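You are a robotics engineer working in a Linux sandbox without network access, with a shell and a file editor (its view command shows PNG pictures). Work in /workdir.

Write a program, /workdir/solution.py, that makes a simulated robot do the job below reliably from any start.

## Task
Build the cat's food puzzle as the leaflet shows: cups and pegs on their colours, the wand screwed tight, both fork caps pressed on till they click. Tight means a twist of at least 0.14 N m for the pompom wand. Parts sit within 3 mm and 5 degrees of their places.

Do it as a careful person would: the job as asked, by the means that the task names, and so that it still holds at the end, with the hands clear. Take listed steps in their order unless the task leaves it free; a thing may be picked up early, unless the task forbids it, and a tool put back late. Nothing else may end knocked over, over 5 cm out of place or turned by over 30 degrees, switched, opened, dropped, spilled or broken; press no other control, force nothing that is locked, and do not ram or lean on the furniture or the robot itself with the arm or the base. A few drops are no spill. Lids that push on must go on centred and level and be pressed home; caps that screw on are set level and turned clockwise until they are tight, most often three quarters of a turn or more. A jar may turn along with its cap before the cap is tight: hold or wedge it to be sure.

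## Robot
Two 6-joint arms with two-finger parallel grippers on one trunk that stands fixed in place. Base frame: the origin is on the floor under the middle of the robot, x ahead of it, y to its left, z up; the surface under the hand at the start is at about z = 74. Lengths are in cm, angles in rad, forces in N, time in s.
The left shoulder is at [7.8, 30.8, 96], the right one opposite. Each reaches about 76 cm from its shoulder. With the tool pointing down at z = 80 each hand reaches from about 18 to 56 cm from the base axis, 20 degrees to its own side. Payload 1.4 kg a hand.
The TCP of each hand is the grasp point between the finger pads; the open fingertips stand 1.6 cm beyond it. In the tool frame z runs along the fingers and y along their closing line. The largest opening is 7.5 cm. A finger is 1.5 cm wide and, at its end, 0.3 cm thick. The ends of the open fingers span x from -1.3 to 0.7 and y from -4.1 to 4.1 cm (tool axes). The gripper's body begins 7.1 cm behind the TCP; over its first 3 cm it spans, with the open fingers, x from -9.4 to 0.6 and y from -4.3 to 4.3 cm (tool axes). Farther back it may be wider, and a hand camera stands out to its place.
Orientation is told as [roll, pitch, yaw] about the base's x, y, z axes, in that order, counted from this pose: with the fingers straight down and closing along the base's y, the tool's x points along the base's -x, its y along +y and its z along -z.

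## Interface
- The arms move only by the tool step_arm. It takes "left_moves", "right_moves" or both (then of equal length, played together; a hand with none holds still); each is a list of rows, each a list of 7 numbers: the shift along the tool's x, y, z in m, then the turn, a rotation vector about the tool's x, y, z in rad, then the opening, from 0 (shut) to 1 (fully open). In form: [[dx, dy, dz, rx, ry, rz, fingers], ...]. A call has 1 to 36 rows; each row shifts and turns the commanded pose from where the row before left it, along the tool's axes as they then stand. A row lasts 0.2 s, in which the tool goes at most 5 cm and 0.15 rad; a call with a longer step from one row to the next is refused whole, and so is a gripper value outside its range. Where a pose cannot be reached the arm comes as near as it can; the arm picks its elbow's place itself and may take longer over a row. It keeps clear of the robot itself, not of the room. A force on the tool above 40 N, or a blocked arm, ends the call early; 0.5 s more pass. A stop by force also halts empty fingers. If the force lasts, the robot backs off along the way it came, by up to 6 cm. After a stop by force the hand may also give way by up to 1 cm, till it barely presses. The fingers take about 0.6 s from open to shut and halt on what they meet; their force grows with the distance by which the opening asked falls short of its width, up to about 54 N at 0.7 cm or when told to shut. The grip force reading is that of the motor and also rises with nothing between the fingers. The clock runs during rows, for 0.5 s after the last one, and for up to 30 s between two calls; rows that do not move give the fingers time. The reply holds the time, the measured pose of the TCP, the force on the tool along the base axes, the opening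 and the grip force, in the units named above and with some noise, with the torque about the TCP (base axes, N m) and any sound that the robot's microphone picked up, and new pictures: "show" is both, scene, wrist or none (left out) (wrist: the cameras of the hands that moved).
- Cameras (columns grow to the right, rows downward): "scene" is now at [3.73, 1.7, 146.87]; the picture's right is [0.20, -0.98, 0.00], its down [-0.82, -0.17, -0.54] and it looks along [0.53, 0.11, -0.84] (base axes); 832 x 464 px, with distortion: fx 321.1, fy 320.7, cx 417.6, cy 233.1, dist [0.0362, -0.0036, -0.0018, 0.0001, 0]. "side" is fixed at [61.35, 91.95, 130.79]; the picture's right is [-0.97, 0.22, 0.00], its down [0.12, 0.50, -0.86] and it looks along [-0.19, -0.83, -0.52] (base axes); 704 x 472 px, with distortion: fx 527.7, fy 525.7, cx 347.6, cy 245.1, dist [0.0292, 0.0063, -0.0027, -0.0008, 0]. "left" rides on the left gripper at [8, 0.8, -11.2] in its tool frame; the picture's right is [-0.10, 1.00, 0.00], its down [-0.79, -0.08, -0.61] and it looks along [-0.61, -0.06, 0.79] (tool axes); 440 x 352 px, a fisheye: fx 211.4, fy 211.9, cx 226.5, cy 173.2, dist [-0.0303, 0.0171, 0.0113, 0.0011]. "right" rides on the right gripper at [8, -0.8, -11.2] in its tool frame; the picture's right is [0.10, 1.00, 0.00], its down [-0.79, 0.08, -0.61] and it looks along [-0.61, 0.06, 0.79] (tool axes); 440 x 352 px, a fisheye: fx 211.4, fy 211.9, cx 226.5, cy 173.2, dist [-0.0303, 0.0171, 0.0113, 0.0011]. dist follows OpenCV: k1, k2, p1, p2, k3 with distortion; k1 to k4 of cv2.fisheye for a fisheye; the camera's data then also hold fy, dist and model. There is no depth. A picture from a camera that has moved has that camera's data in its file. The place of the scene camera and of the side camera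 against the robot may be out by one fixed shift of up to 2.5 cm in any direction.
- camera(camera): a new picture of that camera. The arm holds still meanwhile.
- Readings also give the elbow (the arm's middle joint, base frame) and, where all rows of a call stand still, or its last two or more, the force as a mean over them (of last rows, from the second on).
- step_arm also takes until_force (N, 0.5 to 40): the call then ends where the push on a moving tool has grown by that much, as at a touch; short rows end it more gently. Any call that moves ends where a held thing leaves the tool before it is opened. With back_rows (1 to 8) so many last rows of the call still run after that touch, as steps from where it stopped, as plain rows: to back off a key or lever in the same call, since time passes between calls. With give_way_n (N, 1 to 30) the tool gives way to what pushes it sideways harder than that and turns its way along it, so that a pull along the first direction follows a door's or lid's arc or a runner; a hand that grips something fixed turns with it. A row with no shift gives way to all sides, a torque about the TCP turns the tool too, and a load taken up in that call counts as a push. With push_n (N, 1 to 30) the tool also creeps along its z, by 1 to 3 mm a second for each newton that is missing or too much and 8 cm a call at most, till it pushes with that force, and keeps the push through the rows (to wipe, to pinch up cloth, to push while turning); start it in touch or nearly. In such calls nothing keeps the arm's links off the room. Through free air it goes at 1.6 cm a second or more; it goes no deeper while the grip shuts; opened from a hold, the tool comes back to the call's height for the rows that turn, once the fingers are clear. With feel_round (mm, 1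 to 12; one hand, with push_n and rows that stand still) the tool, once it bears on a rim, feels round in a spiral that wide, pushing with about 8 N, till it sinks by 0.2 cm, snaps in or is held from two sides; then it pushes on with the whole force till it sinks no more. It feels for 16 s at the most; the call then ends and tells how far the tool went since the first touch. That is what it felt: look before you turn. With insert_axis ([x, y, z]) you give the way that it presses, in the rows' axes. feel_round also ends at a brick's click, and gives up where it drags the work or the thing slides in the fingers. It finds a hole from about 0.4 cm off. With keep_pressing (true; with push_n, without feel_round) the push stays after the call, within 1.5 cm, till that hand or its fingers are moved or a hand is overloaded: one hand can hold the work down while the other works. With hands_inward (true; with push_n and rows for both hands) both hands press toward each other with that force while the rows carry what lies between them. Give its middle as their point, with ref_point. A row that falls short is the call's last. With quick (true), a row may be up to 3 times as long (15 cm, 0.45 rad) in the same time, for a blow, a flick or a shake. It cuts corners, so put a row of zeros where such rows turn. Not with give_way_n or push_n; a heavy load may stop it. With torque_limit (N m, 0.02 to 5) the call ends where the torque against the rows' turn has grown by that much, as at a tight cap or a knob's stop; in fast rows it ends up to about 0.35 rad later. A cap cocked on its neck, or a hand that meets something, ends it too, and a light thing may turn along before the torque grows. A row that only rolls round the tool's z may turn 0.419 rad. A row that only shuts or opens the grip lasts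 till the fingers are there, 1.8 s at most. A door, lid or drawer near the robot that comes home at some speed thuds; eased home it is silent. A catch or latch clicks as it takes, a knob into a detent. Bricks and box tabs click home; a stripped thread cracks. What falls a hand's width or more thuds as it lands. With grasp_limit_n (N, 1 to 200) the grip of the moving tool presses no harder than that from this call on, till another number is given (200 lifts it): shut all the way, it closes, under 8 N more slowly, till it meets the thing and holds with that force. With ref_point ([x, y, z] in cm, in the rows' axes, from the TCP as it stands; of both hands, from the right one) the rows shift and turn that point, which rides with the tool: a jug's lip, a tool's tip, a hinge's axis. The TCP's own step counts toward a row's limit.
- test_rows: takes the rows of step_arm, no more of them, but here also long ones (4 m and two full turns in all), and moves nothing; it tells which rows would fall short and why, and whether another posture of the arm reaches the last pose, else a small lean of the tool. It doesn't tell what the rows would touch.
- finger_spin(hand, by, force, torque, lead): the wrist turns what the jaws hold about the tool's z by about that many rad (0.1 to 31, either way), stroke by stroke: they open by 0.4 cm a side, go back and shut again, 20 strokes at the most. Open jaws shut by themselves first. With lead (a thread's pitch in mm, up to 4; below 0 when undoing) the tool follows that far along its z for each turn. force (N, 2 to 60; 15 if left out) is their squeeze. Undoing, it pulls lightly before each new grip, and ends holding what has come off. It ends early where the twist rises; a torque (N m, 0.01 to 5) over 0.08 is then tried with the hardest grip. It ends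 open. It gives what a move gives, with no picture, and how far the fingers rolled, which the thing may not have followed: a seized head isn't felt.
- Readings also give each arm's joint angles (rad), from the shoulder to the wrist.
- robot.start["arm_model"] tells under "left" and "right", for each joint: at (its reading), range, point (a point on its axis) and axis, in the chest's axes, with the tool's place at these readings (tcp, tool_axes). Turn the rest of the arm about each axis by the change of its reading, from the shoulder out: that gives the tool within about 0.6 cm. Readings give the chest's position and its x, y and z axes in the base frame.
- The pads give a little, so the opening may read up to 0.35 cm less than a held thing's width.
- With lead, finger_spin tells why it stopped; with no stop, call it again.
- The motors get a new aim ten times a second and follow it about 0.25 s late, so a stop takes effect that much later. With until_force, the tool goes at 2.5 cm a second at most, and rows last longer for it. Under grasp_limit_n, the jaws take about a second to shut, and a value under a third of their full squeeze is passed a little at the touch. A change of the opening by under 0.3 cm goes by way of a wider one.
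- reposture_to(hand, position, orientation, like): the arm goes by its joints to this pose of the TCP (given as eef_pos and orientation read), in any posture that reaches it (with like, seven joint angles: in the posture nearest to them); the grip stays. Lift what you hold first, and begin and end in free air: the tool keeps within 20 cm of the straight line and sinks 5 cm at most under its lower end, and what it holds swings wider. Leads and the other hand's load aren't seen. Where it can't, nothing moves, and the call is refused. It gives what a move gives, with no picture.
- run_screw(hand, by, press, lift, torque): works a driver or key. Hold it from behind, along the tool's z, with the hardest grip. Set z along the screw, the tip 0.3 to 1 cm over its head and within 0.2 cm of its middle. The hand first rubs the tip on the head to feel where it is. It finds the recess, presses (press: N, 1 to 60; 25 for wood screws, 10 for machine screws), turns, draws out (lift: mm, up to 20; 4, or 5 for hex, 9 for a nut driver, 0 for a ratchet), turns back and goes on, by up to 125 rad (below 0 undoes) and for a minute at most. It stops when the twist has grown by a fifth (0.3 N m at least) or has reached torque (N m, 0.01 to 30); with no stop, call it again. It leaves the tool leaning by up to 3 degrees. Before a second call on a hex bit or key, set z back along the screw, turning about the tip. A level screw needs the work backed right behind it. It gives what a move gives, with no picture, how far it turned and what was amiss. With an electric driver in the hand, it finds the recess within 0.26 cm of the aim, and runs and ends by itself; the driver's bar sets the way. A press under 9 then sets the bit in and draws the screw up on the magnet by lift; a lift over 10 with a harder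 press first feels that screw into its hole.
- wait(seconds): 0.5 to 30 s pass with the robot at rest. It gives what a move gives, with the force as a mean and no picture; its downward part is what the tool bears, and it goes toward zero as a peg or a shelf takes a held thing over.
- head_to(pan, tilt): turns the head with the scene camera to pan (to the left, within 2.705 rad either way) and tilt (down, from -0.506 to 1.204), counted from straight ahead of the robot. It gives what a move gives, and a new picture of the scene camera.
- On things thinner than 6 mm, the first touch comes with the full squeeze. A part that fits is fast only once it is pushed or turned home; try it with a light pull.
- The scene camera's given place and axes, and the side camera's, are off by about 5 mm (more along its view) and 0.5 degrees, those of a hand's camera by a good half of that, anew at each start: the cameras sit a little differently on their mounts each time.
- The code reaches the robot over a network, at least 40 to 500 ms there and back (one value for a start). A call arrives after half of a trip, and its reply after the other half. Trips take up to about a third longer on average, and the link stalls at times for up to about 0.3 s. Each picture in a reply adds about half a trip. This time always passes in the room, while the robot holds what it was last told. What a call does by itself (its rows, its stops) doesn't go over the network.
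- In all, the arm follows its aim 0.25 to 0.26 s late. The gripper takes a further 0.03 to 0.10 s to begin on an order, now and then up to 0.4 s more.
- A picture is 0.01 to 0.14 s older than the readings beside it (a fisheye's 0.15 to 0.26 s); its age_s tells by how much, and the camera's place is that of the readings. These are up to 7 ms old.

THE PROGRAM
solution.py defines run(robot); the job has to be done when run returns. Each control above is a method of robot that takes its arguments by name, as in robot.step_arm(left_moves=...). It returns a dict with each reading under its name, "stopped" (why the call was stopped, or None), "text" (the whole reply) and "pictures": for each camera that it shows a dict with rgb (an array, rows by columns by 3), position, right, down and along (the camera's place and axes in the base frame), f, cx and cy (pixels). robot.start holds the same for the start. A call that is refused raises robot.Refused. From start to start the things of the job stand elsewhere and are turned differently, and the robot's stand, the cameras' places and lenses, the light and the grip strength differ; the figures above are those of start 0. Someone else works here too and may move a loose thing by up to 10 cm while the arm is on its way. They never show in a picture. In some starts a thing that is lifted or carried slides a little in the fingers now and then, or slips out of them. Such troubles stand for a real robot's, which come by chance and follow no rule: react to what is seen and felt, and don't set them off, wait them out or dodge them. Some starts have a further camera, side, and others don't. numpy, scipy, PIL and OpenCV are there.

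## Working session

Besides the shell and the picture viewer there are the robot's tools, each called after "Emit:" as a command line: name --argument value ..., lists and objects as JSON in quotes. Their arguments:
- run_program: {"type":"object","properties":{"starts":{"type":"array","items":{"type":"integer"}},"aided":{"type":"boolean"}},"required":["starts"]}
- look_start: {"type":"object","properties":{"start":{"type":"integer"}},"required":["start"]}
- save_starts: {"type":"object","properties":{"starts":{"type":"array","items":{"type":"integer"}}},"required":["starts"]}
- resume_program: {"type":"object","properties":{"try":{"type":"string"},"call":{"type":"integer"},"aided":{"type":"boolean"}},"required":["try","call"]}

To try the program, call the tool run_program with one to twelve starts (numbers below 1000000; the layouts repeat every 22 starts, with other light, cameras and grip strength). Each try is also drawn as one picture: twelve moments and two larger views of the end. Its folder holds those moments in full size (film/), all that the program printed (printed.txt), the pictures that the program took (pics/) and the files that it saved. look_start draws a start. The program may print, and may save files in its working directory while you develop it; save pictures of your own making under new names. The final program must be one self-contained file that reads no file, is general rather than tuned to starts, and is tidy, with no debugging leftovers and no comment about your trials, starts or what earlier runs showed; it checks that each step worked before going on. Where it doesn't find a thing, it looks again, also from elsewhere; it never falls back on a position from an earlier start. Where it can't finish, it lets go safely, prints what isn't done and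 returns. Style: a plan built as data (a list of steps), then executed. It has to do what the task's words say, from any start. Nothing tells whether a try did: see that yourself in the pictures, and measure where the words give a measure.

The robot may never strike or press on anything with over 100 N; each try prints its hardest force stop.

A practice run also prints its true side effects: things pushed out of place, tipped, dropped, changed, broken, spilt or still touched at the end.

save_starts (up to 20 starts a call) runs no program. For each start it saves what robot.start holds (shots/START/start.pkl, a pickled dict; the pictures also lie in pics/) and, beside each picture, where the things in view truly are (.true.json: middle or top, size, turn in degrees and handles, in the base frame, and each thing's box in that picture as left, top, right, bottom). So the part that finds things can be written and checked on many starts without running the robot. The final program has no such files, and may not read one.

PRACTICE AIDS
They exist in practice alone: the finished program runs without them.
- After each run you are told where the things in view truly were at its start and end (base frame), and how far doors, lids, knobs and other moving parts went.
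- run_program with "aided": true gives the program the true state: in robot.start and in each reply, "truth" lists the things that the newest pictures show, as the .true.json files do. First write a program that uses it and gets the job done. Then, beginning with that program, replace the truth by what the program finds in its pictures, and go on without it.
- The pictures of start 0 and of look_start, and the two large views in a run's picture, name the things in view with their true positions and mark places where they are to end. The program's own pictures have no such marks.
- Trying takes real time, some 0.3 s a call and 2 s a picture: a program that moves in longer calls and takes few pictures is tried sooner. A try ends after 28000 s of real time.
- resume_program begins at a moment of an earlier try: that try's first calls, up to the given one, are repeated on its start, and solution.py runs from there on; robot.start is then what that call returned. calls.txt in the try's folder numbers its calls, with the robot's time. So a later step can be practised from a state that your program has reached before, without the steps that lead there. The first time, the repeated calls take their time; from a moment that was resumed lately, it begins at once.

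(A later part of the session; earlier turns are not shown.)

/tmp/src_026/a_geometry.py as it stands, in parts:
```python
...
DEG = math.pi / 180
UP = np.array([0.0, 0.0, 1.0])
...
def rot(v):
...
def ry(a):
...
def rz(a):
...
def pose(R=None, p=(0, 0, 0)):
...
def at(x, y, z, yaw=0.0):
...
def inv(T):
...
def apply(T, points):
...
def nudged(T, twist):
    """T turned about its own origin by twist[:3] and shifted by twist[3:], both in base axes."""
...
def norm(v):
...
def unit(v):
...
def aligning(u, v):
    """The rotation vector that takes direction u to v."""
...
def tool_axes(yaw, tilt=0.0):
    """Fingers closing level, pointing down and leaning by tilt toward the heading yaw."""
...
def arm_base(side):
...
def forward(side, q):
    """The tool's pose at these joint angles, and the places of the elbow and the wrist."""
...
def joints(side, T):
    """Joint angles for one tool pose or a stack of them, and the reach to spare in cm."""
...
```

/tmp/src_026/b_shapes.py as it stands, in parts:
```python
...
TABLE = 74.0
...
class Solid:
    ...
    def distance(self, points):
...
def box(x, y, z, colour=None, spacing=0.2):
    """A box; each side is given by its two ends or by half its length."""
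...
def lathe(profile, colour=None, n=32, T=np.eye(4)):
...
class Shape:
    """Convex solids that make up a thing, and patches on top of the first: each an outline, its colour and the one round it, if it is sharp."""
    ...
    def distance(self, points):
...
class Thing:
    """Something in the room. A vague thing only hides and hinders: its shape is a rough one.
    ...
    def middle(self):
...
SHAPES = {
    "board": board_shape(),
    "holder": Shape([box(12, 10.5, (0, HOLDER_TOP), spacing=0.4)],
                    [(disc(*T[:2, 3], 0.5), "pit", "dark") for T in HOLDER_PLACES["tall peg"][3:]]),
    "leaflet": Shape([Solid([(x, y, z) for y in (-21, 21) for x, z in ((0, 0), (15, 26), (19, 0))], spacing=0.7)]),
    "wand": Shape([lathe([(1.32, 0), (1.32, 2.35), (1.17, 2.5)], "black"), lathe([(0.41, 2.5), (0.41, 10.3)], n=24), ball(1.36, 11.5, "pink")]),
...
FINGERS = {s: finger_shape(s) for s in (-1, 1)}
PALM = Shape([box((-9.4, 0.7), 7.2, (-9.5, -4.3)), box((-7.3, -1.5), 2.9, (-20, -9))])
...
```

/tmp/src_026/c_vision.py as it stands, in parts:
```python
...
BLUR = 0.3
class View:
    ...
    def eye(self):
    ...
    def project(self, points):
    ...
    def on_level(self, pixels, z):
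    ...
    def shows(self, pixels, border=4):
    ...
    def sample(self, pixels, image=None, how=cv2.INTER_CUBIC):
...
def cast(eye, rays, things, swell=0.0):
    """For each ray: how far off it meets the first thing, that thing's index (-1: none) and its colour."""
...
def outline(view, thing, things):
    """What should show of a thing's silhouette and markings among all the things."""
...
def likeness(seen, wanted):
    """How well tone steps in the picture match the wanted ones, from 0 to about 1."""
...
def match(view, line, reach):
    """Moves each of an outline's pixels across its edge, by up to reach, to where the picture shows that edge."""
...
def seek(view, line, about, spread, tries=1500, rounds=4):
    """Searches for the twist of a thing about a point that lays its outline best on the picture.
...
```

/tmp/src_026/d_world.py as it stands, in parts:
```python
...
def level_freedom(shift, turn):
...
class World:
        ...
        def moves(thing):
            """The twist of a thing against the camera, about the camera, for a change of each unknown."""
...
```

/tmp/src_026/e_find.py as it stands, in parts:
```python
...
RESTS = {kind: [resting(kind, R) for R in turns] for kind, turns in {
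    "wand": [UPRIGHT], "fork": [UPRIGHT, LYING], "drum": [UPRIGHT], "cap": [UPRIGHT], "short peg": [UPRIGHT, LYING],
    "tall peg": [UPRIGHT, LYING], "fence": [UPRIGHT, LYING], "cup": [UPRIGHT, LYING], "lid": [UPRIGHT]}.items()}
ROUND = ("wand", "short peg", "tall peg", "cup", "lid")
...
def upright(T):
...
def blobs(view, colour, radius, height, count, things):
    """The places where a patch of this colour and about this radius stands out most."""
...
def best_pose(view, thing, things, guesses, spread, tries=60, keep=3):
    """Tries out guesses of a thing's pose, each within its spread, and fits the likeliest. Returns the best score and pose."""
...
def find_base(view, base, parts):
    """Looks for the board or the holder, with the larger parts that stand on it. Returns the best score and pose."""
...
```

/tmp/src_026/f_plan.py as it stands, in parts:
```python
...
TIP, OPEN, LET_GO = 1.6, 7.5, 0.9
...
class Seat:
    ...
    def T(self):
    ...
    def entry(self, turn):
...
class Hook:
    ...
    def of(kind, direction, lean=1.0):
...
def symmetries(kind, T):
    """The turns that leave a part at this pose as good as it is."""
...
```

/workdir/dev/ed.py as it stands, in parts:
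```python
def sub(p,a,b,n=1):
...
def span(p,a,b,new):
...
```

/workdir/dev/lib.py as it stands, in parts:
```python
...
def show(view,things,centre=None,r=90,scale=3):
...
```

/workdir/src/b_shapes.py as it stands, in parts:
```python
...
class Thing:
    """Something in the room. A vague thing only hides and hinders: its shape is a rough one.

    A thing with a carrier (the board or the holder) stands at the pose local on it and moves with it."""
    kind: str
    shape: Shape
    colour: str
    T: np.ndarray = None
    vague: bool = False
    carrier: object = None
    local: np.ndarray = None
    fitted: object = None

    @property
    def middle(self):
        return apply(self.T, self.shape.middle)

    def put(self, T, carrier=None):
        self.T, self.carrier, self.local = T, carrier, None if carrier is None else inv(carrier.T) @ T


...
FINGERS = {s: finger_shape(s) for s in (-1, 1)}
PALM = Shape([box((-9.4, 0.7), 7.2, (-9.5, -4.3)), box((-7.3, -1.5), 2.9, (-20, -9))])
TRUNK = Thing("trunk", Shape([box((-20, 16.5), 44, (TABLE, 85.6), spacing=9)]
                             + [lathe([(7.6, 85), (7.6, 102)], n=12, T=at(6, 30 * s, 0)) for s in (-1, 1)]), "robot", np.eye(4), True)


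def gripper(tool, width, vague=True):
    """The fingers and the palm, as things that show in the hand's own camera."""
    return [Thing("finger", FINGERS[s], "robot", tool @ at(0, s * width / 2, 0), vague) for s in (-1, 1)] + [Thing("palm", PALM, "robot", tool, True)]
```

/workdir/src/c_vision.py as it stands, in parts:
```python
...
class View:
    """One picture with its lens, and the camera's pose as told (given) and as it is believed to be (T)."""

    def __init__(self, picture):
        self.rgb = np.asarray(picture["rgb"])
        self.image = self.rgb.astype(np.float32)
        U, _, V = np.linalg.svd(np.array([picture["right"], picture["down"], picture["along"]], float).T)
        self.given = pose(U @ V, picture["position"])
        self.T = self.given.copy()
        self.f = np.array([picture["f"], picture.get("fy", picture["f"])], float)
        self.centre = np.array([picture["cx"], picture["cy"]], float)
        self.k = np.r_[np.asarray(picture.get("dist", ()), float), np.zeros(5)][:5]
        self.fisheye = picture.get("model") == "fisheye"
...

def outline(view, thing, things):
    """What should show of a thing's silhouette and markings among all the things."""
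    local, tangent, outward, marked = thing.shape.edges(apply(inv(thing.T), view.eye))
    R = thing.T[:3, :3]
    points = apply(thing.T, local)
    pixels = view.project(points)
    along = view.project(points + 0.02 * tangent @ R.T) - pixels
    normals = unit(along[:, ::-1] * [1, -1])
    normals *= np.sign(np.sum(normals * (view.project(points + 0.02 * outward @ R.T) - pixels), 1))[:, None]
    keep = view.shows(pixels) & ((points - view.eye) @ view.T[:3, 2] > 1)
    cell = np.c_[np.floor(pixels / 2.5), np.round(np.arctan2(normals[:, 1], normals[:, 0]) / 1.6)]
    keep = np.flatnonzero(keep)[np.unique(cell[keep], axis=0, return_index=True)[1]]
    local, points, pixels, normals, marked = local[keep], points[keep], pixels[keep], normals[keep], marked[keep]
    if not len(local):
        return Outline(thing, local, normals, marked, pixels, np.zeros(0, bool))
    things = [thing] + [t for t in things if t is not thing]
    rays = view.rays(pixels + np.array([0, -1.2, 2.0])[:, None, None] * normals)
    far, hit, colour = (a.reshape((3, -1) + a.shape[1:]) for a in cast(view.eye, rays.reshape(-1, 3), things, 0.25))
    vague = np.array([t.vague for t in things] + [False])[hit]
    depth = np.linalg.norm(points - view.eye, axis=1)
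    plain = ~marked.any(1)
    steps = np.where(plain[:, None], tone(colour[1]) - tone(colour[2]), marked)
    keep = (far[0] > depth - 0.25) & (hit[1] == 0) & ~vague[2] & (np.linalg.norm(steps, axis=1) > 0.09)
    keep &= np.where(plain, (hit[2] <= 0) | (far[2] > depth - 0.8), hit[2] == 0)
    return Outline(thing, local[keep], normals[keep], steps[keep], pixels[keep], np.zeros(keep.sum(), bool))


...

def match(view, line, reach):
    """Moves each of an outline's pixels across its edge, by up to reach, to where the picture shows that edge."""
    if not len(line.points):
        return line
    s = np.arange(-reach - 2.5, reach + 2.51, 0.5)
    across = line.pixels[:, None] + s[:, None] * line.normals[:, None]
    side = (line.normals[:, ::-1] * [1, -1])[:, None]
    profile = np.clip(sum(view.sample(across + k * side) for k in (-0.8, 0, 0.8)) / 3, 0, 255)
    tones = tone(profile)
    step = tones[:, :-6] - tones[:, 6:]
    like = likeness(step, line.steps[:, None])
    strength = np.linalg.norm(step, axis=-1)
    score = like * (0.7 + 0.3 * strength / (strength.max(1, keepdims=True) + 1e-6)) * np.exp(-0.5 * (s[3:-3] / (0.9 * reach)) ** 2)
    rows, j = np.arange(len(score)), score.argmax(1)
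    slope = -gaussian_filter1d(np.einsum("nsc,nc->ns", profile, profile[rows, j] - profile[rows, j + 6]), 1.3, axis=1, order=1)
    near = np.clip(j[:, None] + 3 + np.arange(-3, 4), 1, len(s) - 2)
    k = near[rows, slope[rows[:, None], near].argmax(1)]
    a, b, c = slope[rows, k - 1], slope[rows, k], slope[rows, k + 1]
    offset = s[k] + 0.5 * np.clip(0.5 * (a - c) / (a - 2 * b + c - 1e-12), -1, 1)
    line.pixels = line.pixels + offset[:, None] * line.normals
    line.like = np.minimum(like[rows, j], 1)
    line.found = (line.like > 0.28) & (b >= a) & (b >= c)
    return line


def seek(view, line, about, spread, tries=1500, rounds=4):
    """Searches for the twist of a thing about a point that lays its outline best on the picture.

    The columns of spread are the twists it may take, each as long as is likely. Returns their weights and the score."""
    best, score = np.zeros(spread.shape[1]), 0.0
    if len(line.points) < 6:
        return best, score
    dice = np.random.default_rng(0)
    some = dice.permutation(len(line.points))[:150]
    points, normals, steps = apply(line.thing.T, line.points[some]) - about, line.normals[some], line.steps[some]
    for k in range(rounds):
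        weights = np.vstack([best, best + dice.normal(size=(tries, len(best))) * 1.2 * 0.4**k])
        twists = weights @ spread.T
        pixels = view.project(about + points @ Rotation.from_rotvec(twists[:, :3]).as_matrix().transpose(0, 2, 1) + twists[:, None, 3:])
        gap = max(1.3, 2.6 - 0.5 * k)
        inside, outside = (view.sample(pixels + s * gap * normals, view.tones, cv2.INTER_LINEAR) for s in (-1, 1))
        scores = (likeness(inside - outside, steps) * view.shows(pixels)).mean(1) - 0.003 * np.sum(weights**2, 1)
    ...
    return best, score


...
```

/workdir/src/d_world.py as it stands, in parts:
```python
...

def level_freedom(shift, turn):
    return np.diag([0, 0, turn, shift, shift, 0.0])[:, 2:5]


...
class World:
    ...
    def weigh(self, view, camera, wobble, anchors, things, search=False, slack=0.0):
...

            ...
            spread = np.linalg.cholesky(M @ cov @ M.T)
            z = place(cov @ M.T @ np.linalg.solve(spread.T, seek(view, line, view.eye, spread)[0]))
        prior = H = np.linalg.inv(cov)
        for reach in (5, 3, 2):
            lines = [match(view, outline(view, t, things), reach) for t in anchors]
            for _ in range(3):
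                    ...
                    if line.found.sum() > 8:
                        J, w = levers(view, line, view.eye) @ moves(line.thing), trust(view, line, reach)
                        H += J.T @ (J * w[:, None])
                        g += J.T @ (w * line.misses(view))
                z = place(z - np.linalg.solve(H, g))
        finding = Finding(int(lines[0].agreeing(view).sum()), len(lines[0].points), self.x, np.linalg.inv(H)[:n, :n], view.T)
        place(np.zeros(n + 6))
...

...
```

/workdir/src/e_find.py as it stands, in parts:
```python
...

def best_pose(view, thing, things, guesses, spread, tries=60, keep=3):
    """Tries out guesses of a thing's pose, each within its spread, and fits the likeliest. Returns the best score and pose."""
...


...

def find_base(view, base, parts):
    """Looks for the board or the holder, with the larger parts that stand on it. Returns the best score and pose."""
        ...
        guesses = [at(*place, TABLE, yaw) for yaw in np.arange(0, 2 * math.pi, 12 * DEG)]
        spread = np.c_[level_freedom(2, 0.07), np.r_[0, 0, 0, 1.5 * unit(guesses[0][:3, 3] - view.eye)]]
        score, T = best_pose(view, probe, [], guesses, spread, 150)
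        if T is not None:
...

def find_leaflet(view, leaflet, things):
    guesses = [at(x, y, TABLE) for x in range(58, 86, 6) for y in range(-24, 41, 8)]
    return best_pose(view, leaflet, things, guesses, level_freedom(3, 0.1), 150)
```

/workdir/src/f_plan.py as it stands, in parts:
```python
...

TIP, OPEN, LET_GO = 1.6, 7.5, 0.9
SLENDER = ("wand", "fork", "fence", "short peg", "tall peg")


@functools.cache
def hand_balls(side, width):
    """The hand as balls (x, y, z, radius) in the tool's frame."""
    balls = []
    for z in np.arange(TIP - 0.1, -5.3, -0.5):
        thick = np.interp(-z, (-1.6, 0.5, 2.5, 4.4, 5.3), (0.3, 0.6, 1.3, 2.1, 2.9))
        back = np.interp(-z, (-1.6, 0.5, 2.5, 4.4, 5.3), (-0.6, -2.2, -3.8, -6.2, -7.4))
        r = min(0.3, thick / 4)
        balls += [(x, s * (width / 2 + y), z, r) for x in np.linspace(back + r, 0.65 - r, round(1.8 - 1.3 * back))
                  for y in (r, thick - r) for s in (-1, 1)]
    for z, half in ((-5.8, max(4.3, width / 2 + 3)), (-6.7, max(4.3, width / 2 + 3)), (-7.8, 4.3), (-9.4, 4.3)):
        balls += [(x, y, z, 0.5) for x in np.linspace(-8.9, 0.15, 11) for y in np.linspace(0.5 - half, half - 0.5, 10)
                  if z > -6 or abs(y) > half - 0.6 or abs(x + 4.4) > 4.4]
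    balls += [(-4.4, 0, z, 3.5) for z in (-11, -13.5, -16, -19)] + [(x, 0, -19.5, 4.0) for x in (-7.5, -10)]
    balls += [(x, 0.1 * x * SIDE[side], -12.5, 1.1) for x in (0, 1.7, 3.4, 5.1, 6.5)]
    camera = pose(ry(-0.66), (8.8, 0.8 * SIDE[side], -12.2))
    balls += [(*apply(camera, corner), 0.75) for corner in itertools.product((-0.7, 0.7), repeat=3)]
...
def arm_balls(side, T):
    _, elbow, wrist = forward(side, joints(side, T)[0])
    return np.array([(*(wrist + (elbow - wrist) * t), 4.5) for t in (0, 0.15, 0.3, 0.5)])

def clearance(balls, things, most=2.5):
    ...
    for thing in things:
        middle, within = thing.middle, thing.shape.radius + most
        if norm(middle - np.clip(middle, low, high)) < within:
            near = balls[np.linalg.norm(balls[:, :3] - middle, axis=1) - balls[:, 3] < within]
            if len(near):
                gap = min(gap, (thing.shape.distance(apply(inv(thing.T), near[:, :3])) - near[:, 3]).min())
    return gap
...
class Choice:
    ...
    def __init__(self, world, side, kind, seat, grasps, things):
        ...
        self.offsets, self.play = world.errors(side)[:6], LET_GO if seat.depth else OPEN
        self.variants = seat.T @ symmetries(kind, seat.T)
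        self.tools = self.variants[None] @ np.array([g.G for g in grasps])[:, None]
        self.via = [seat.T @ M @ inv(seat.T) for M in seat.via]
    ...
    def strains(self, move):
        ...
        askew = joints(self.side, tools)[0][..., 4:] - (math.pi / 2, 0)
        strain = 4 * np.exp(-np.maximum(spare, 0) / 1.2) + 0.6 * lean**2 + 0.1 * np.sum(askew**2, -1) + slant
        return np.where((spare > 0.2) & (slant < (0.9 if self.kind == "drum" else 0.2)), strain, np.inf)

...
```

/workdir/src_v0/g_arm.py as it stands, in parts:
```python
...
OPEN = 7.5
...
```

```bash
cd /workdir && cat src/j_main.py; cat dev/hook.py dev/traces.py; cat mk.sh
```

```text
# ----------------------------------------------------------------------------- the plan


@dataclass(eq=False)
class Place:
    """Where a part belongs on the board, how deep it goes in there, and the ways it may come in."""
    kind: str
    local: np.ndarray
    depth: float
    ways: tuple = ((),)
    colour: str = None

    def seats(self, board):
        return [Seat(self.local, board, self.depth, via=way) for way in self.ways]

    def takes(self, part):
        return part.kind == self.kind and self.colour in (None, part.colour)


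@dataclass
class Step:
    """One step of the leaflet, with the skill that fastens its parts and the steps that it builds on."""
    name: str
    fasten: object
    places: list
    needs: tuple = ()


PLAN = [
    Step("wand", screw_on, [Place("wand", at(*STUD, BOARD_TOP), 0.7, [WAND_WAY])]),
    Step("forks", press_in, [Place("fork", at(*p, SUNK), 1.2) for p in FORK_SLOTS[::-1]]),
    Step("drum", press_in, [Place("drum", at(*np.mean(FORK_SLOTS, 0), SUNK + 5.95), 1.9)], ("forks",)),
    Step("caps", clip_on, [Place("cap", at(*p, SUNK + 7.4 - CAP_SINKS), CAP_SINKS, [hook.poses(CAP_SINKS) for hook in cap_hooks(outward)])
                           for p, outward in zip(FORK_SLOTS, (-1, 1))], ("drum",)),
    Step("pegs", press_in, [Place(kind, at(*p, SUNK), 1.2)
                            for kind, colour in (("short peg", "green"), ("tall peg", "orange")) for p in PEG_HOLES[colour]]),
    Step("fences", press_in, [Place("fence", at(*p, SUNK), 1.2) for p in FENCE_SLOTS]),
    Step("cups", press_in, [Place("cup", at(*p, SUNK), 1.2, colour=colour) for colour, p in CUP_WELLS.items()]),
    Step("lids", press_in, [Place("lid", at(*p, SUNK + 2.3), 0.7) for p in CUP_WELLS.values()], ("cups",)),
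]


def open_places(world, step):
    return [place for place in step.places if all(part.fitted is not place for part in world.parts)]


def bring_board_near(cell):
    """Draws the empty board to where the arms can work on it, if it doesn't lie there."""
    world = cell.world
    jobs = [(place.kind, place.seats(world.board)) for step in PLAN for place in step.places
            if place.kind in ("wand", "fork", "drum", "cap", "fence")]
    for _ in range(3):
        drag = best_drag(world, jobs)
        if drag is None:
            break
        try:
            drag_board(cell, *drag)
        except Trouble as trouble:
            recover(cell, trouble)


def cramped_first(world, places):
    """The places in the order to fill them: first those that would be hard to get at once the others are filled."""
    def cramp(place):
        others = [Thing(p.kind, SHAPES[p.kind], "wood", world.board.T @ p.local) for p in places if p is not place]
        grasps, things = GRASPS[place.kind], [t for t in world.obstacles() if t.carrier is not None or t not in world.parts] + others
        return min(Choice(world, side, place.kind, seat, grasps, things).best([g.cost for g in grasps])[0]
                   for side in SIDE for seat in place.seats(world.board))

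    return sorted(places, key=lambda place: -max(2.0, cramp(place))) if len(places) > 1 else places


def next_carry(cell, places):
    """Chooses a place, a part for it and the first leg of its way there."""
    world, options = cell.world, [(np.inf, None, None, None)]
    for place in cramped_first(world, places):
        pairs = [(part, seat) for part in world.parts if place.takes(part) and not part.fitted and part.T is not None
                 for seat in place.seats(world.board) if is_free(world, seat)]
        for carries in ((1,), (1, 2, 3)):
            for part, seat in pairs:
                cost, legs = route(world, part, seat, cell.shunned, carries)
                if legs:
                    options.append((cost, place, part, legs[0]))
            if min(cost for cost, *_ in options) < (3.0 if len(carries) == 1 else 9.0):
                return min(options, key=lambda entry: entry[0])[1:]
    return min(options, key=lambda entry: entry[0])[1:]


def destination(world, arm, wishes):
    """The seat, and the part's turn in it, for the part as it sits in the fingers: from the first list of seats that has a fit one."""
    part, grasp = arm.held, Grasp(inv(arm.grip), arm.width, LET_GO)
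    for seats in wishes:
        options = [(np.inf, None, None)]
        for seat in seats():
            choice = Choice(world, arm.side, part.kind, seat, [grasp], world.obstacles(without=[part]))
            cost, _, s = choice.best()
            options.append((cost + seat.cost, seat, inv(seat.T) @ choice.variants[s]))
        cost, seat, turn = min(options, key=lambda entry: entry[0])
        if np.isfinite(cost):
            return seat, turn
    raise Trouble(f"there is nowhere to put the {part.kind}")


def put_down(world, arm, seats):
    """Brings the held part to one of the seats, or else to a resting place. In a place of the plan, it is fastened."""
    part = arm.held
    seat, turn = destination(world, arm, [lambda: seats, lambda: resting_places(world, part)])
    place, skill = next(((place, step.fasten) for step in PLAN for place in step.places
                         if place.takes(part) and np.array_equal(place.local, seat.local)), (None, press_in if seat.depth else set_down))
    skill(arm, seat, turn)
    let_go(world, arm, seat, turn)
    part.fitted = place


def recover(cell, trouble, wanted=()):
    """Draws the hands back and takes stock."""
    print("trouble:", trouble)
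    if not isinstance(trouble, Changed):
        try:
            for arm in cell.arms.values():
                if clearance(arm.balls(arm.tool()), arm.obstacles()) < 1.0:
                    arm.rise(4)
            cell.review(wanted)
        except Trouble as more:
            print("trouble:", more)


def empty_hands(cell):
    """Puts down whatever a hand still holds, at last on the table."""
    for attempt in range(5):
        world, arm = cell.world, cell.loaded_arm()
        try:
            if arm is not None:
                put_down(world, arm, [seat for seat in resting_places(world, arm.held) if attempt < 3 or not seat.depth])
        except Trouble as trouble:
            recover(cell, trouble)


def carry_out(cell, step):
    """Brings the step's parts to their places, one carry after the other."""
    world, mishaps = cell.world, 0
    for _ in range(6 * len(step.places)):
        empty_hands(cell)
        places = open_places(world, step)
        if not places or mishaps > 7 or cell.loaded_arm():
            break
        place, part, leg = next_carry(cell, places)
        try:
            if leg is None:
                mishaps += 2
                raise Trouble(f"no way to get at a part for the {step.name}")
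            pick(cell, part, leg)
            for _ in range(4):
                with contextlib.suppress(Changed):
                    put_down(world, cell.arms[leg.side], place.seats(world.board) if leg.seat.local is place.local else [leg.seat])
                    break
            if part.fitted:
                mishaps, cell.shunned = 0, []
        except Trouble as trouble:
            mishaps += 1
            if cell.loaded_arm():
                cell.shunned.append((leg.side, leg.grasp))
            recover(cell, trouble, {place.kind for place in places})
    empty_hands(cell)


def build(cell):
    for step in PLAN:
        if not any(open_places(cell.world, other) for other in PLAN if other.name in step.needs):
            carry_out(cell, step)


def run(robot):
    cell = Cell(robot)
    try:
        cell.survey()
        bring_board_near(cell)
        build(cell)
        cell.park()
    except (Trouble, robot.Refused) as trouble:
        print("giving up:", trouble)
    missing = [step.name for step in PLAN if open_places(cell.world, step)]
    print("not done: " + ", ".join(missing) if missing else "the puzzle is built")
# ======== DEV HOOK
import pickle,time,base64,zlib,traceback,os,io
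np.set_printoptions(precision=2,suppress=True,linewidth=200)
G_=globals(); ST={'n':0,'t':0,'depth':0,'cpu':time.process_time(),'wall':time.time()}; BLOB=None; ONLY=None; CAP=2700
def say(*a):
    with open('say.txt','a') as f: print('%4d %4.0fs'%(ST['n'],ST['t']),' '*ST['depth'],*a,file=f)
def tw(t): return '[%s]d [%s]mm'%(' '.join('%.1f'%x for x in t[:3]/DEG),' '.join('%.1f'%x for x in t[3:]*10))
def ps(T): return 'None' if T is None else '(%.1f %.1f %.1f y%.0f l%.0f)'%(*T[:3,3],heading(T)/DEG,math.acos(np.clip(T[2,2],-1,1))/DEG)
class Spy:
    def __init__(s,robot): s.r=robot; s.start=robot.start; s.Refused=robot.Refused
    def __getattr__(s,name):
        def call(**kw):
            if time.time()-ST['wall']>CAP: raise TimeoutError('wall cap')
            try: r=getattr(s.r,name)(**kw)
            except s.Refused as e: say('REFUSED',name,e); raise
            ST['n']+=1; ST['t']=r.get('time_s',ST['t'])
            odd=[l for l in r.get('text','').split('\n') if l and not any(k in l for k in ('time_s','_eef_pos','_orientation','_force:','mean force','_wrist_torque','_grip_width','_joint angles','_elbow','joints allow','chest ','head pan','stops so far'))]
            if odd: say('~',name,*[o[:230] for o in odd])
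            return r
        return call
def overlay(view,things,centre,name,r=70,scale=3):
    name='%04d_%s'%(ST['n'],name.replace(' ','_'))
    im=cv2.resize(view.rgb,None,fx=scale,fy=scale,interpolation=cv2.INTER_CUBIC)
    for t in things:
        if t.T is None: continue
        l=match(view,outline(view,t,getattr(view,'things',things)),2)
        if not len(l.points): continue
        for p,o in zip(view.project(apply(t.T,l.points)),l.agreeing(view)): cv2.circle(im,(int(round(((p[0]+.5)*scale-.5)*8)),int(round(((p[1]+.5)*scale-.5)*8))),8,(0,255,0) if o else (255,0,255),-1,cv2.LINE_AA,3)
    if r:
        im=cv2.copyMakeBorder(im,900,900,900,900,0); x,y=(np.clip(view.project(centre),0,view.size)*scale+900).astype(int); im=im[y-r*scale:y+r*scale,x-r*scale:x+r*scale]
    if view.fisheye: im=im[::-1,::-1]
    im=np.ascontiguousarray(im); cv2.putText(im,name,(3,14),0,0.5,(255,255,0)); os.makedirs('o',exist_ok=True); cv2.imwrite('o/%s.jpg'%name,im[...,::-1])
def status(arm,tag=''):
    r=arm.reply; s=arm.side
    say(tag,'lag',arm.lag()*10,'F',r[s+'_force'],'Tq',r[s+'_wrist_torque'],'w',arm.width,r[s+'_finger_force'],'STOP' if r['stopped'] else '')
def consts():
    C={('c',k):v for k,v in G_.items() if isinstance(v,type) and k in('Cell','World','Arm','Thing','Seat','Leg','Grasp','Place','Hook')}
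    C.update({('s',k):v for k,v in SHAPES.items()}); C.update({('g',k,i):g for k,v in GRASPS.items() for i,g in enumerate(v)})
    C.update({('p',i,j):p for i,s in enumerate(PLAN) for j,p in enumerate(s.places)}); return C
def dump(cell,name):
    C={id(v):k for k,v in consts().items()}; C[id(cell.robot)]=('robot',)
    for a in cell.arms.values(): C[id(a.reply)]=('reply',)
    class P(pickle.Pickler):
        def persistent_id(s,o): return C.get(id(o))
    os.makedirs(name,exist_ok=True)
    with open(name+'/%04d.pkl'%ST['n'],'wb') as f: P(f).dump((ST['n'],cell))
def restore(robot,blob):
    C=consts(); C['robot',]=robot; C['reply',]=robot.start
    class U(pickle.Unpickler):
        def persistent_load(s,k): return C[k]
    ST['n'],cell=U(io.BytesIO(blob)).load(); return cell
def trace(name,before=None,after=None,owner=None):
    f=G_[name] if owner is None else getattr(owner,name)
    def g(*a,**k):
        if before: 
            m=before(*a,**k)
            if m is not None: say(name,m)
        ST['depth']+=1
        try: r=f(*a,**k)
        finally: ST['depth']-=1
        if after:
            m=after(r,*a,**k)
            if m is not None: say('=',name,m)
        return r
    if owner is None:
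        G_[name]=g
        for s in PLAN:
            if s.fasten is f: s.fasten=g
    else: setattr(owner,name,g)
def gname(g): 
    k,i=next(((k,v.index(g)) for k,v in GRASPS.items() if g in v),(0,-1)); return 'g%d t%.0f w%.1f'%(i,math.acos(-g.G[2,2])/DEG,g.width)
def sname(s): return '%s%s'%('table' if s.carrier is None else s.carrier.kind,ps(s.local))
def layout(w): return '\n'.join('      %s %s %s %s'%(t.kind,t.colour,ps(t.T),'F' if t.fitted else '' if t.carrier is None else t.carrier.kind) for t in [w.board,w.holder,w.leaflet]+w.parts)
def _nc(cell,*a): dump(cell,'st'); ST['c0']=time.process_time()
trace('next_carry',_nc,lambda r,cell,*a:'none' if r[2] is None else '%s %s at %s %s %s -> %s (%.0fs cpu; total cpu %.0f wall %.0f)'%(r[1].colour,r[1].kind,ps(r[1].T),r[2].side,gname(r[2].grasp),sname(r[2].seat),time.process_time()-ST['c0'],time.process_time()-ST['cpu'],time.time()-ST['wall']))
trace('carry_out',lambda c,s:'======== '+s.name)
trace('bring_board_near',lambda c:dump(c,'st'))
trace('best_drag',None,lambda r,w,j:'stay' if r is None else '%s %s'%(r[0],tw(between(r[2][0],r[2][-1]))))
trace('drag_board',None,lambda r,c,s,p,way:'miss '+tw(between(way[-1],c.world.board.T)))
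trace('recover',lambda c,t,*a:'!!!! %s: %s'%(type(t).__name__,t))
trace('find_base',None,lambda r,v,b,p:'%s %.2f %s'%(b.kind,r[0],ps(r[1])))
trace('find_on_table',None,lambda r,v,p,*a,**k:'%s %s %.2f %s'%(p.colour,p.kind,r[0],ps(r[1])))
def _fm(r,c,v,w): overlay(v,c.world.things(),None,'head',0,2); return '\n'+layout(c.world)
trace('find_missing',None,_fm,Cell)
trace('search',lambda c,p,e:p.kind,lambda r,c,p,e:ps(p.T),Cell)
def _look(v,a,base=None,search=False):
    dump(ST['cell'],'lk'); pickle.dump({k:x for k,x in a.reply.items() if k!='text'},open('lk/%04d.rep'%ST['n'],'wb'))
    return 'good %d bias %s'%(v.good,tw(a.bias))
trace('look',None,_look,Arm)
def _lal(r,a,v): overlay(v,[a.held]+a.world.bases,a.held.middle,'load_'+a.held.kind,90); return ('SLID ' if r else '')+'%.0f/%d moved %s'%(*support(v,a.held,v.things),tw(between(v.tool@ST['grip'],v.tool@a.grip)))
trace('look_at_load',lambda a,v:ST.update(grip=a.grip),_lal,Arm)
def _sp0(w,v,p): ST['was']=p.T; ST['sv']=v
def _sp(r,w,v,p): overlay(v,[p],p.middle,'spot_'+p.kind); return '%.2f moved %s'%(shown_well(v,p,v.things),tw(between(ST['was'],p.T)))
trace('spot',_sp0,_sp)
trace('pick',lambda c,p,l:p.kind,lambda r,c,p,l:status(c.arms[l.side],'picked'))
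trace('reach_down',None,lambda r,a,T:'miss %s'%tw(between(T,a.where())))
trace('hover',None,lambda r,a,s,e:'miss %s'%tw(between(e(),a.load())))
def _rel(a):
    s,t=ST.get('seat',(None,None))
    if s is None or a.held is None: return ''
    m=between(s.T@t,a.load()); R=s.T[:3,:3]; return tw(np.r_[R.T@m[:3],R.T@m[3:]])
def _seat(a,s,t,*x):
    ST['seat']=(s,t); T=s.T@t@inv(a.grip); v=s.T[:3,:3].T@(T@a.camera)[:3,2]
    return 'tilt %.0f view %.2f %.2f room %.1f gap %.1f'%(math.acos(-T[2,2])/DEG,v[0],v[1],a.room(T),clearance(a.balls(T,False),a.obstacles()))
trace('bear',None,lambda r,a,*x,**k:status(a,'bear '+_rel(a)),Arm)
trace('hook_in',lambda a,s,t,h:'pull %s'%h.pull[:2])
trace('sink_straight',lambda *a:'',lambda r,*a:r)
_ss=sink_straight; HOOKY=0.0; _rng=np.random.default_rng(int(time.time()*1000)%100000)
def sink_straight(a,s,t):
    if ST.pop('fresh',False) and a.held.kind in FEET and _rng.random()<HOOKY and hooks_for(a,s,t): return False
    return _ss(a,s,t)
trace('off_seat',None,lambda r,*a:'high %.1f aside %.1f lean %.1f'%(r[0]*10,r[1]*10,r[2]/DEG))
def _st(r,v,p): overlay(v,[p],p.middle,'left_'+p.kind); return '%s %.2f n%d'%(r,shown_well(v,p,v.things),len(outline(v,p,v.things).points))
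trace('still_there',None,_st)
trace('tighten',lambda a,f,i:'idle %.2f'%i,lambda r,*a:r)
for _n in('press_in','clip_on','set_down'): trace(_n,lambda *a,**k:(ST.update(fresh=True),_seat(*a))[1])
for _n in('screw_on','let_go'): trace(_n,lambda *a,**k:'')
def _mv(r,a,*p,**k):
    if VERBOSE or 'torque_limit' in k or k.get('opening')==0 or a.held is not None and a.held.kind=='wand' and k.get('still'): status(a,'mv')
VERBOSE=False
trace('move',None,_mv,Arm)
_run=run
def run(robot):
    robot=Spy(robot); made=[]
    if BLOB:
        cell=restore(robot,base64.b64decode(BLOB)); G_['Cell'].__new__=lambda *a:cell; Cell.__init__=lambda *a:None; Cell.survey=lambda s:None
        if any(p.fitted for p in cell.world.parts): G_['bring_board_near']=lambda c:None
    init=Cell.__init__
    def spy_init(s,r): init(s,r); made.append(s); ST['cell']=s
    Cell.__init__=spy_init
    if ONLY: 
        co=carry_out; G_['carry_out']=lambda c,s:co(c,s) if s.name in ONLY else None
    try: _run(robot)
    except Exception: say(traceback.format_exc()); print(traceback.format_exc()[-600:])
    say('END cpu %.0f wall %.0f\n'%(time.process_time()-ST['cpu'],time.time()-ST['wall'])+layout(made[0].world)); dump(made[0],'st')
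#!/bin/sh
# usage: mk.sh final | mk.sh [-s state.pkl] [python statements...]
cd /workdir
if [ "$1" = "final" ]; then cat src/[a-j]_*.py > solution.py; else
S=""; if [ "$1" = "-s" ]; then S=$2; shift 2; fi
cat src/[a-j]_*.py dev/hook.py dev/traces.py > solution.py
if [ -n "$S" ]; then python3 -c "import base64;print('BLOB=%r'%base64.b64encode(open('$S','rb').read()))" >> solution.py; fi
for x in "$@"; do echo "$x" >> solution.py; done; fi
python3 -c "exec(open('solution.py').read(),{})"
```

```bash
cd /workdir && cat dev/ed.py dev/lib.py dev/lay.py; cat lg; ls runs | tail -15; ls dev
```

```text
def sub(p,a,b,n=1):
    p=next(__import__('glob').iglob('/workdir/src/%s_*.py'%p)) if len(p)==1 else p
    s=open(p).read(); assert s.count(a)>=1,(p,a); assert n==0 or s.count(a)==n,(p,a,s.count(a)); open(p,'w').write(s.replace(a,b))
def span(p,a,b,new):
    p=next(__import__('glob').iglob('/workdir/src/%s_*.py'%p)) if len(p)==1 else p
    s=open(p).read(); i=s.index(a); j=len(s) if b is None else s.index(b,i+1); open(p,'w').write(s[:i]+new+s[j:])
import os,sys; os.environ["OMP_NUM_THREADS"]=os.environ["OPENBLAS_NUM_THREADS"]="1"; sys.path.insert(0,"/workdir")
import glob,json
exec(''.join(open(f).read() for f in sorted(glob.glob('/workdir/src/[a-j]_*.py'))))
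exec(open('/workdir/dev/hook.py').read())
def say(*a): print(*a)
class Fake:
    start=None; Refused=KeyError
def state(f):
    blob=open(f,'rb').read(); c=restore(Fake(),blob)
    if os.path.exists(f[:-4]+'.rep'):
        r=pickle.load(open(f[:-4]+'.rep','rb'))
        for a in c.arms.values(): a.reply=r if a.side in r['pictures'] else {}
    return c
def picture(f):
    j=json.load(open(f[:-4]+'.json')); j['rgb']=cv2.imread(f)[...,::-1].copy(); return View(j)
def show(view,things,centre=None,r=90,scale=3):
    im=cv2.resize(view.rgb,None,fx=scale,fy=scale,interpolation=cv2.INTER_CUBIC)
    for t in things:
        l=match(view,outline(view,t,[x for x in getattr(view,"things",things) if x.T is not None and (x is t or x.kind!=t.kind or norm(x.middle-t.middle)>1.5)]),2)
        if not len(l.points): continue
        for p,o in zip(view.project(apply(t.T,l.points)),l.agreeing(view)): cv2.circle(im,(int(round(((p[0]+.5)*scale-.5)*8)),int(round(((p[1]+.5)*scale-.5)*8))),8,(0,255,0) if o else (255,0,255),-1,cv2.LINE_AA,3)
    if centre is not None:
        im=cv2.copyMakeBorder(im,1500,1500,1500,1500,0); x,y=(np.clip(view.project(centre),0,view.size)*scale+1500).astype(int); im=im[y-r*scale:y+r*scale,x-r*scale:x+r*scale]
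    return im[::-1,::-1].copy() if view.fisheye else im
def tile(ims,cols,f='/workdir/v/a.png'):
    h=max(i.shape[0] for i in ims); w=max(i.shape[1] for i in ims)
    ims=[cv2.copyMakeBorder(i,0,h-i.shape[0],0,w-i.shape[1],0) for i in ims]
    while len(ims)%cols: ims.append(ims[0]*0)
    cv2.imwrite(f,np.vstack([np.hstack(ims[i:i+cols]) for i in range(0,len(ims),cols)])[...,::-1])
def fake_reply(a,f,width=None):
    j=json.load(open(f[:-4]+'.json')); j['rgb']=cv2.imread(f)[...,::-1].copy(); a.reply={'pictures':{a.side:j}}
    a.told=View(j).given@inv(a.camera); a.q=joints(a.side,a.told)[0]
    if width: a.width=width
exec(open('/workdir/dev/lib.py').read())
import glob
LAY={}
for d in sorted(glob.glob('/workdir/runs/02[5-9]_start*')):
    s=int(d.split('start')[1]); LAY[s%22]=sorted(glob.glob(d+'/st/*.pkl'))[0]
#!/bin/sh
# lg run start from to [grep -v pattern]
awk -v a=$3 -v b=$4 '$1+0>=a && $1+0<=b && $2~/s$/' /workdir/runs/0$1_start$2/say.txt | grep -v 'stops so far' | grep -Ev "${5:-zzzz}" | sed -E 's/ +[0-9]+s +/ /; s/  +/ /g; s/\[ /[/g; s/, / /g' | cut -c1-${W:-170}
025_start6
025_start8
025_start9
026_start11
026_start13
026_start15
026_start16
026_start17
026_start18
026_start19
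026_start20
026_start21
026_start24
026_start26
026_start29
armfit.pkl
armfit.py
armfit2.py
ba.py
ba0.pkl
ba2.py
ba3.pkl
ba3.py
base.py
base2.py
boardfit.py
cam.py
conv.py
dims.py
e1.py
e2.py
e3.py
e4.py
e5.py
ed.py
explore_lib.py
ff.py
fixlay.py
hook.py
hook_v0.py
ins.py
kin.py
lay.py
lay0.pkl
lay1.pkl
lay10.pkl
lay11.pkl
lay12.pkl
lay13.pkl
lay14.pkl
lay15.pkl
lay16.pkl
lay17.pkl
lay18.pkl
lay19.pkl
lay2.pkl
lay20.pkl
lay21.pkl
lay3.pkl
lay4.pkl
lay5.pkl
lay6.pkl
lay7.pkl
lay8.pkl
lay9.pkl
lib.py
lr.pkl
maps.py
mont.py
off.py
ov.py
pic.py
stats.py
t1.py
t2.py
t3.py
t4.py
traces.py
tri.py
true0.pkl
true1.pkl
true10.pkl
true11.pkl
true12.pkl
true13.pkl
true14.pkl
true15.pkl
true16.pkl
true17.pkl
true18.pkl
true19.pkl
true2.pkl
true20.pkl
true21.pkl
true3.pkl
true4.pkl
true5.pkl
true6.pkl
true7.pkl
true8.pkl
true9.pkl
v3.pkl
v5.pkl
vv.pkl
w1.py
w2.py
w3.py
w4.py
x1.py
x2.py
x3.py
x4.py
x5.py
x6.py
x7.py
x8.py
x9.py
x_lib.py
```

```bash
cd /workdir && cat > /tmp/e1.py <<'EOF'
exec(open('dev/ed.py').read())
sub('c','''    """One picture with its lens, and the camera's pose as told (given) and as it is believed to be (T)."""

    def __init__(self, picture):
''','''    """One picture with its lens, the camera's pose as told (given) and as it is believed to be (T), and the robot's parts that may show."""

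    def __init__(self, picture):
        self.hands = []
''')
span('c','@dataclass\nclass Outline','def outline(','''@dataclass
class Outline:
    """Points on a thing's visible edges (in its own frame), the edges' normals in a picture and the tone step across them."""
    view: View
    thing: Thing
    points: np.ndarray
    normals: np.ndarray
    steps: np.ndarray
    pixels: np.ndarray = None
    found: np.ndarray = None
    like: np.ndarray = None

    def misses(self):
        return np.sum((self.view.project(apply(self.thing.T, self.points)) - self.pixels) * self.normals, 1)

    def agreeing(self, within=0.9):
        return self.found & (abs(self.misses()) < within) if len(self.points) else np.zeros(0, bool)


''')
sub('c','return Outline(thing, local, normals','return Outline(view, thing, local, normals')
sub('c','return Outline(thing, local[keep]','return Outline(view, thing, local[keep]')
sub('c','things = [thing] + [t for t in things if t is not thing]','things = [thing] + [t for t in things if t is not thing] + view.hands')
sub('c','def match(view, line, reach):','def match(line, reach):')
sub('c','sum(view.sample(across + k * side)','sum(line.view.sample(across + k * side)')
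span('c','def seek(',None,'''def seek(lines, about, spread, tries=1500, rounds=4):
    """Searches for the twist of a thing about a point that lays its outlines best on their pictures.

    The columns of spread are the twists it may take, each as long as is likely. Returns their weights and the score."""
    best, score, dice = np.zeros(spread.shape[1]), 0.0, np.random.default_rng(0)
    samples = [(line, dice.permutation(len(line.points))[:150 // len(lines)]) for line in lines if len(line.points) >= 6]
    for k in range(rounds if samples else 0):
        weights = np.vstack([best, best + dice.normal(size=(tries, len(best))) * 1.2 * 0.4**k])
        twists, gap, likes = weights @ spread.T, max(1.3, 2.6 - 0.5 * k), []
        turns = Rotation.from_rotvec(twists[:, :3]).as_matrix().transpose(0, 2, 1)
        for line, some in samples:
            view = line.view
            pixels = view.project(about + (apply(line.thing.T, line.points[some]) - about) @ turns + twists[:, None, 3:])
            inside, outside = (view.sample(pixels + s * gap * line.normals[some], view.tones, cv2.INTER_LINEAR) for s in (-1, 1))
            likes.append(likeness(inside - outside, line.steps[some]) * view.shows(pixels))
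        scores = np.hstack(likes).mean(1) - 0.003 * np.sum(weights**2, 1)
        best, score = weights[scores.argmax()], scores.max()
    return best, score


def levers(line, about):
    """How each miss of an outline grows with a twist of its thing about a point."""
    points = apply(line.thing.T, line.points)
    here = line.view.project(points)
    pull = np.stack([np.sum((line.view.project(points + 0.01 * e) - here) * line.normals, 1) for e in np.eye(3)], 1) / 0.01
    return np.c_[np.cross(points - about, pull), pull]


def trust(line, reach):
    """Weights of an outline's points in a fit: those far off count little, and many count as fewer."""
    scale = max(0.45, reach / 5)
    return line.found / (1 + (line.misses() / scale) ** 2) ** 1.5 / (scale**2 * max(1.5, math.sqrt(line.found.sum()) / 5))


def fit(views, thing, things, freedom, reaches=(6, 4, 2.5, 2)):
    """Fits a thing's pose to pictures. The columns of freedom are the twists it may take, each as long as is likely.

    Blur makes a thing look a little stouter or slimmer than it is, so that is fitted along."""
    start, x = thing.T, np.zeros(freedom.shape[1] + 1)
    for reach in reaches:
        lines = [match(outline(view, thing, things), reach) for view in views]
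        for _ in range(4):
            H, g = np.eye(len(x)), x.copy()
            for line in lines:
                if len(line.points):
                    J, w = np.c_[levers(line, thing.T[:3, 3]) @ freedom, np.full(len(line.points), BLUR)], trust(line, reach)
                    H += J.T @ (J * w[:, None])
                    g += J.T @ (w * (line.misses() + BLUR * x[-1]))
            x = x - np.linalg.solve(H, g)
            thing.T = nudged(start, freedom @ x[:-1])


def support(views, thing, things):
    """How many points of a thing's outline the pictures bear out, and how many should show."""
    lines = [match(outline(view, thing, things), 2) for view in views]
    good = sum(np.sum(line.found * np.sqrt(line.like) * np.exp(-0.5 * line.misses() ** 2)) for line in lines if len(line.points))
    return good, sum(len(line.points) for line in lines)


def shown_well(views, thing, things):
    """How well the pictures bear out a thing at its pose, from 0 to about 1."""
    good, shown = support(views, thing, things)
    return good / (shown + 3) if shown >= 8 else 0.0


''')
sub('d','seek(view, line, view.eye, spread)','seek([line], view.eye, spread)')
sub('d','match(view, outline(view, t, things), reach)','match(outline(view, t, things), reach)')
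sub('d','levers(view, line, view.eye) @ moves(line.thing), trust(view, line, reach)','levers(line, view.eye) @ moves(line.thing), trust(line, reach)')
sub('d','line.misses(view)','line.misses()')
sub('d','lines[0].agreeing(view)','lines[0].agreeing()')
sub('d','''def level_freedom(shift, turn):
    return np.diag([0, 0, turn, shift, shift, 0.0])[:, 2:5]
''','''def level_freedom(shift, turn, lift=0.001):
    return np.diag([0, 0, turn, shift, shift, lift])[:, 2:]
''')
span('e','def best_pose(','def find_base(','''def best_pose(views, thing, things, guesses, spread, tries=60, keep=3):
    """Tries out guesses of a thing's pose, each within its spread, and fits the likeliest. Returns the best score and pose."""
    probe, rough, fitted = Thing(thing.kind, thing.shape, thing.colour), [], [(0.0, None)]
    things = [t for t in things if t is not thing]
    for guess in guesses:
        probe.T = guess
        weights, score = seek([outline(view, probe, things) for view in views], guess[:3, 3], spread, tries, 3)
        rough.append((score * (1 if upright(guess) else 0.8), nudged(guess, spread @ weights)))
    for _, probe.T in sorted(rough, key=lambda entry: -entry[0])[:keep]:
        fit(views, probe, things, spread, (3, 2))
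        fitted.append((shown_well(views, probe, things) * (1 if upright(probe.T) else 0.92), probe.T))
    return max(fitted, key=lambda entry: entry[0])


def ways_to_lie(view, kind, point, fallen):
    """The poses in which a part may rest on the table if its middle shows where a point does."""
    for rest in RESTS[kind] if fallen or "peg" in kind else RESTS[kind][:1]:
        place = view.on_level(view.project(point), apply(rest, SHAPES[kind].middle)[2])
        turns = 1 if kind in ROUND and upright(rest) else 8 if upright(rest) else 16
        for k in range(turns):
            yield at(*place[:2], 0, k * math.pi / 8) @ rest


def find_on_table(view, part, things, fallen=False, near=None, within=14.0):
    """Looks for a part on the table, apart from the other things. Returns the best score and pose."""
    others = [t for t in things if t is not part]
    height = 2.1 if part.kind == "drum" else min(1.1, part.shape.middle[2])
    places = blobs(view, part.colour, min(2.6, 0.7 * part.shape.radius), height, 80, others + view.hands)
    points = np.c_[places, np.full(len(places), TABLE + height)]
    free = cast(view.eye, unit(points - view.eye), others + view.hands)[0] > np.linalg.norm(points - view.eye, axis=1) + 0.3
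    for other in others:
        free &= other.shape.distance(apply(inv(other.T), points)) > (1.0 if other.kind == part.kind else 0.2)
    free &= np.hypot(places[:, 0] - 6, abs(places[:, 1]) - 30) < 82
    if near is not None:
        free &= np.linalg.norm(places - near[:2], axis=1) < within
    found = [(0.0, None)]
    for point in points[free][:5]:
        spread = level_freedom(0.22 * part.shape.radius, 0.15)
        found.append(best_pose([view], part, others, ways_to_lie(view, part.kind, point, fallen), spread, keep=4))
        if found[-1][0] > 0.65:
            break
    return max(found, key=lambda entry: entry[0])


''')
sub('e','spread = np.c_[level_freedom(2, 0.07), np.r_','spread = np.c_[level_freedom(2, 0.07)[:, :3], np.r_')
sub('e','best_pose(view, probe','best_pose([view], probe',2)
sub('e','best_pose(view, leaflet','best_pose([view], leaflet')
sub('b','''    A thing with a carrier (the board or the holder) stands at the pose local on it and moves with it."""''','''    A thing with a carrier (the board or the holder) stands at the pose local on it and moves with it.
    A hand gives it a berth of so many cm more than other things."""''')
sub('b','''    vague: bool = False
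    carrier''','''    vague: bool = False
    berth: float = 0.0
    carrier''')
span('b','PALM = ',None,'''PALM = Shape([box((-9.4, 0.7), 7.2, (-9.5, -4.3)), box((-7.3, -1.5), 2.9, (-20, -9))])
WRIST = Shape([box((0, 10.5), 2.2, (-14.2, -10.4), spacing=9), box((-14, 0), 4, (-24, -15.5), spacing=9)])
LIMB = Shape([lathe([(4.5, -3), (4.5, 28)], n=8)])
TRUNK = Thing("trunk", Shape([box((-20, 16.5), 44, (TABLE, 85.6), spacing=9)]
                             + [lathe([(7.6, 85), (7.6, 102)], n=12, T=at(6, 30 * s, 0)) for s in (-1, 1)]), "robot", np.eye(4), True, 1.2)


def gripper(tool, width, vague=True, berth=0.0):
    """The fingers and the palm, as things that show in the hand's own camera."""
    fingers = [Thing("finger", FINGERS[s], "robot", tool @ at(0, s * width / 2, 0), vague, berth) for s in (-1, 1)]
    return fingers + [Thing("palm", PALM, "robot", tool, True, berth)]


def whole_arm(side, tool, width, berth=3.0):
    """An arm as things that the other one has to look past and keep clear of."""
    _, elbow, wrist = forward(side, joints(side, tool)[0])
    limbs = [Thing("limb", LIMB, "robot", pose(rot(aligning(UP, end - elbow)), elbow), True, berth) for end in (arm_base(side), wrist)]
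    return gripper(tool, width, berth=berth) + [Thing("wrist", WRIST, "robot", tool, True, berth)] + limbs


''')
sub('f','''        middle, within = thing.middle, thing.shape.radius + most
''','''        middle, within = thing.middle, thing.shape.radius + thing.berth + most
''')
sub('f','''gap = min(gap, (thing.shape.distance(apply(inv(thing.T), near[:, :3])) - near[:, 3]).min())''','''gap = min(gap, (thing.shape.distance(apply(inv(thing.T), near[:, :3])) - near[:, 3]).min() - thing.berth)''')
sub('f','for t in (0, 0.15, 0.3, 0.5)])','for t in np.linspace(0, 1, 7)])')
sub('f','''        strain = 4 * np.exp(-np.maximum(spare, 0) / 1.2) + 0.6 * lean**2 + 0.1 * np.sum(askew**2, -1) + slant
''','''        blind = np.maximum(0, self.surface + 4.5 - (tools @ (*LENS, 1))[..., 2])
        strain = 4 * np.exp(-np.maximum(spare, 0) / 1.2) + 0.6 * lean**2 + 0.1 * np.sum(askew**2, -1) + slant + 0.4 * blind
''')
sub('f','''        self.variants = seat.T @ symmetries(kind, seat.T)
''','''        self.surface = seat.T[2, 3] + seat.depth if seat.depth else 0.0
        self.variants = seat.T @ symmetries(kind, seat.T)
''')
sub('f','''TIP, OPEN, LET_GO = 1.6, 7.5, 0.9
''','''TIP, OPEN, LET_GO = 1.6, 7.5, 0.9
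LENS, LENS_TILT = np.array([8.0, 0.0, -11.1]), 0.66
''')
sub('f','pose(ry(-0.66), (8.8','pose(ry(-LENS_TILT), (8.8')
sub('f','''@dataclass(eq=False)
class Grasp:''','''@functools.cache
def watching_poses():
    """Poses of the tool from which its camera has the origin in view below the fingers, the lines of sight, and what speaks against each."""
    poses, sights, costs = [], [], []
    for bearing, slope, far, aside, below in itertools.product(np.arange(0, 360, 15) * DEG, np.array([28, 40, 52, 66]) * DEG,
                                                               (18, 22, 27, 33), (0, -0.35, 0.35, -0.7, 0.7), (0.22, 0.45)):
        R, sight = tool_axes(bearing + aside, math.pi / 2 - LENS_TILT - slope + below), rz(bearing) @ ry(slope) @ (1, 0, 0)
        poses.append(pose(R, -far * sight - R @ LENS))
        sights.append(sight)
        costs.append(far + 4 * abs(aside) + 4 * below)
    return np.array(poses), np.array(sights), np.array(costs)


@dataclass(eq=False)
class Grasp:''')
EOF
python3 /tmp/e1.py; tail -c 200 src/g_arm.py | cat -A | tail -4
```

```text
                    return cost, T$
        return np.inf, None$
$
$
```

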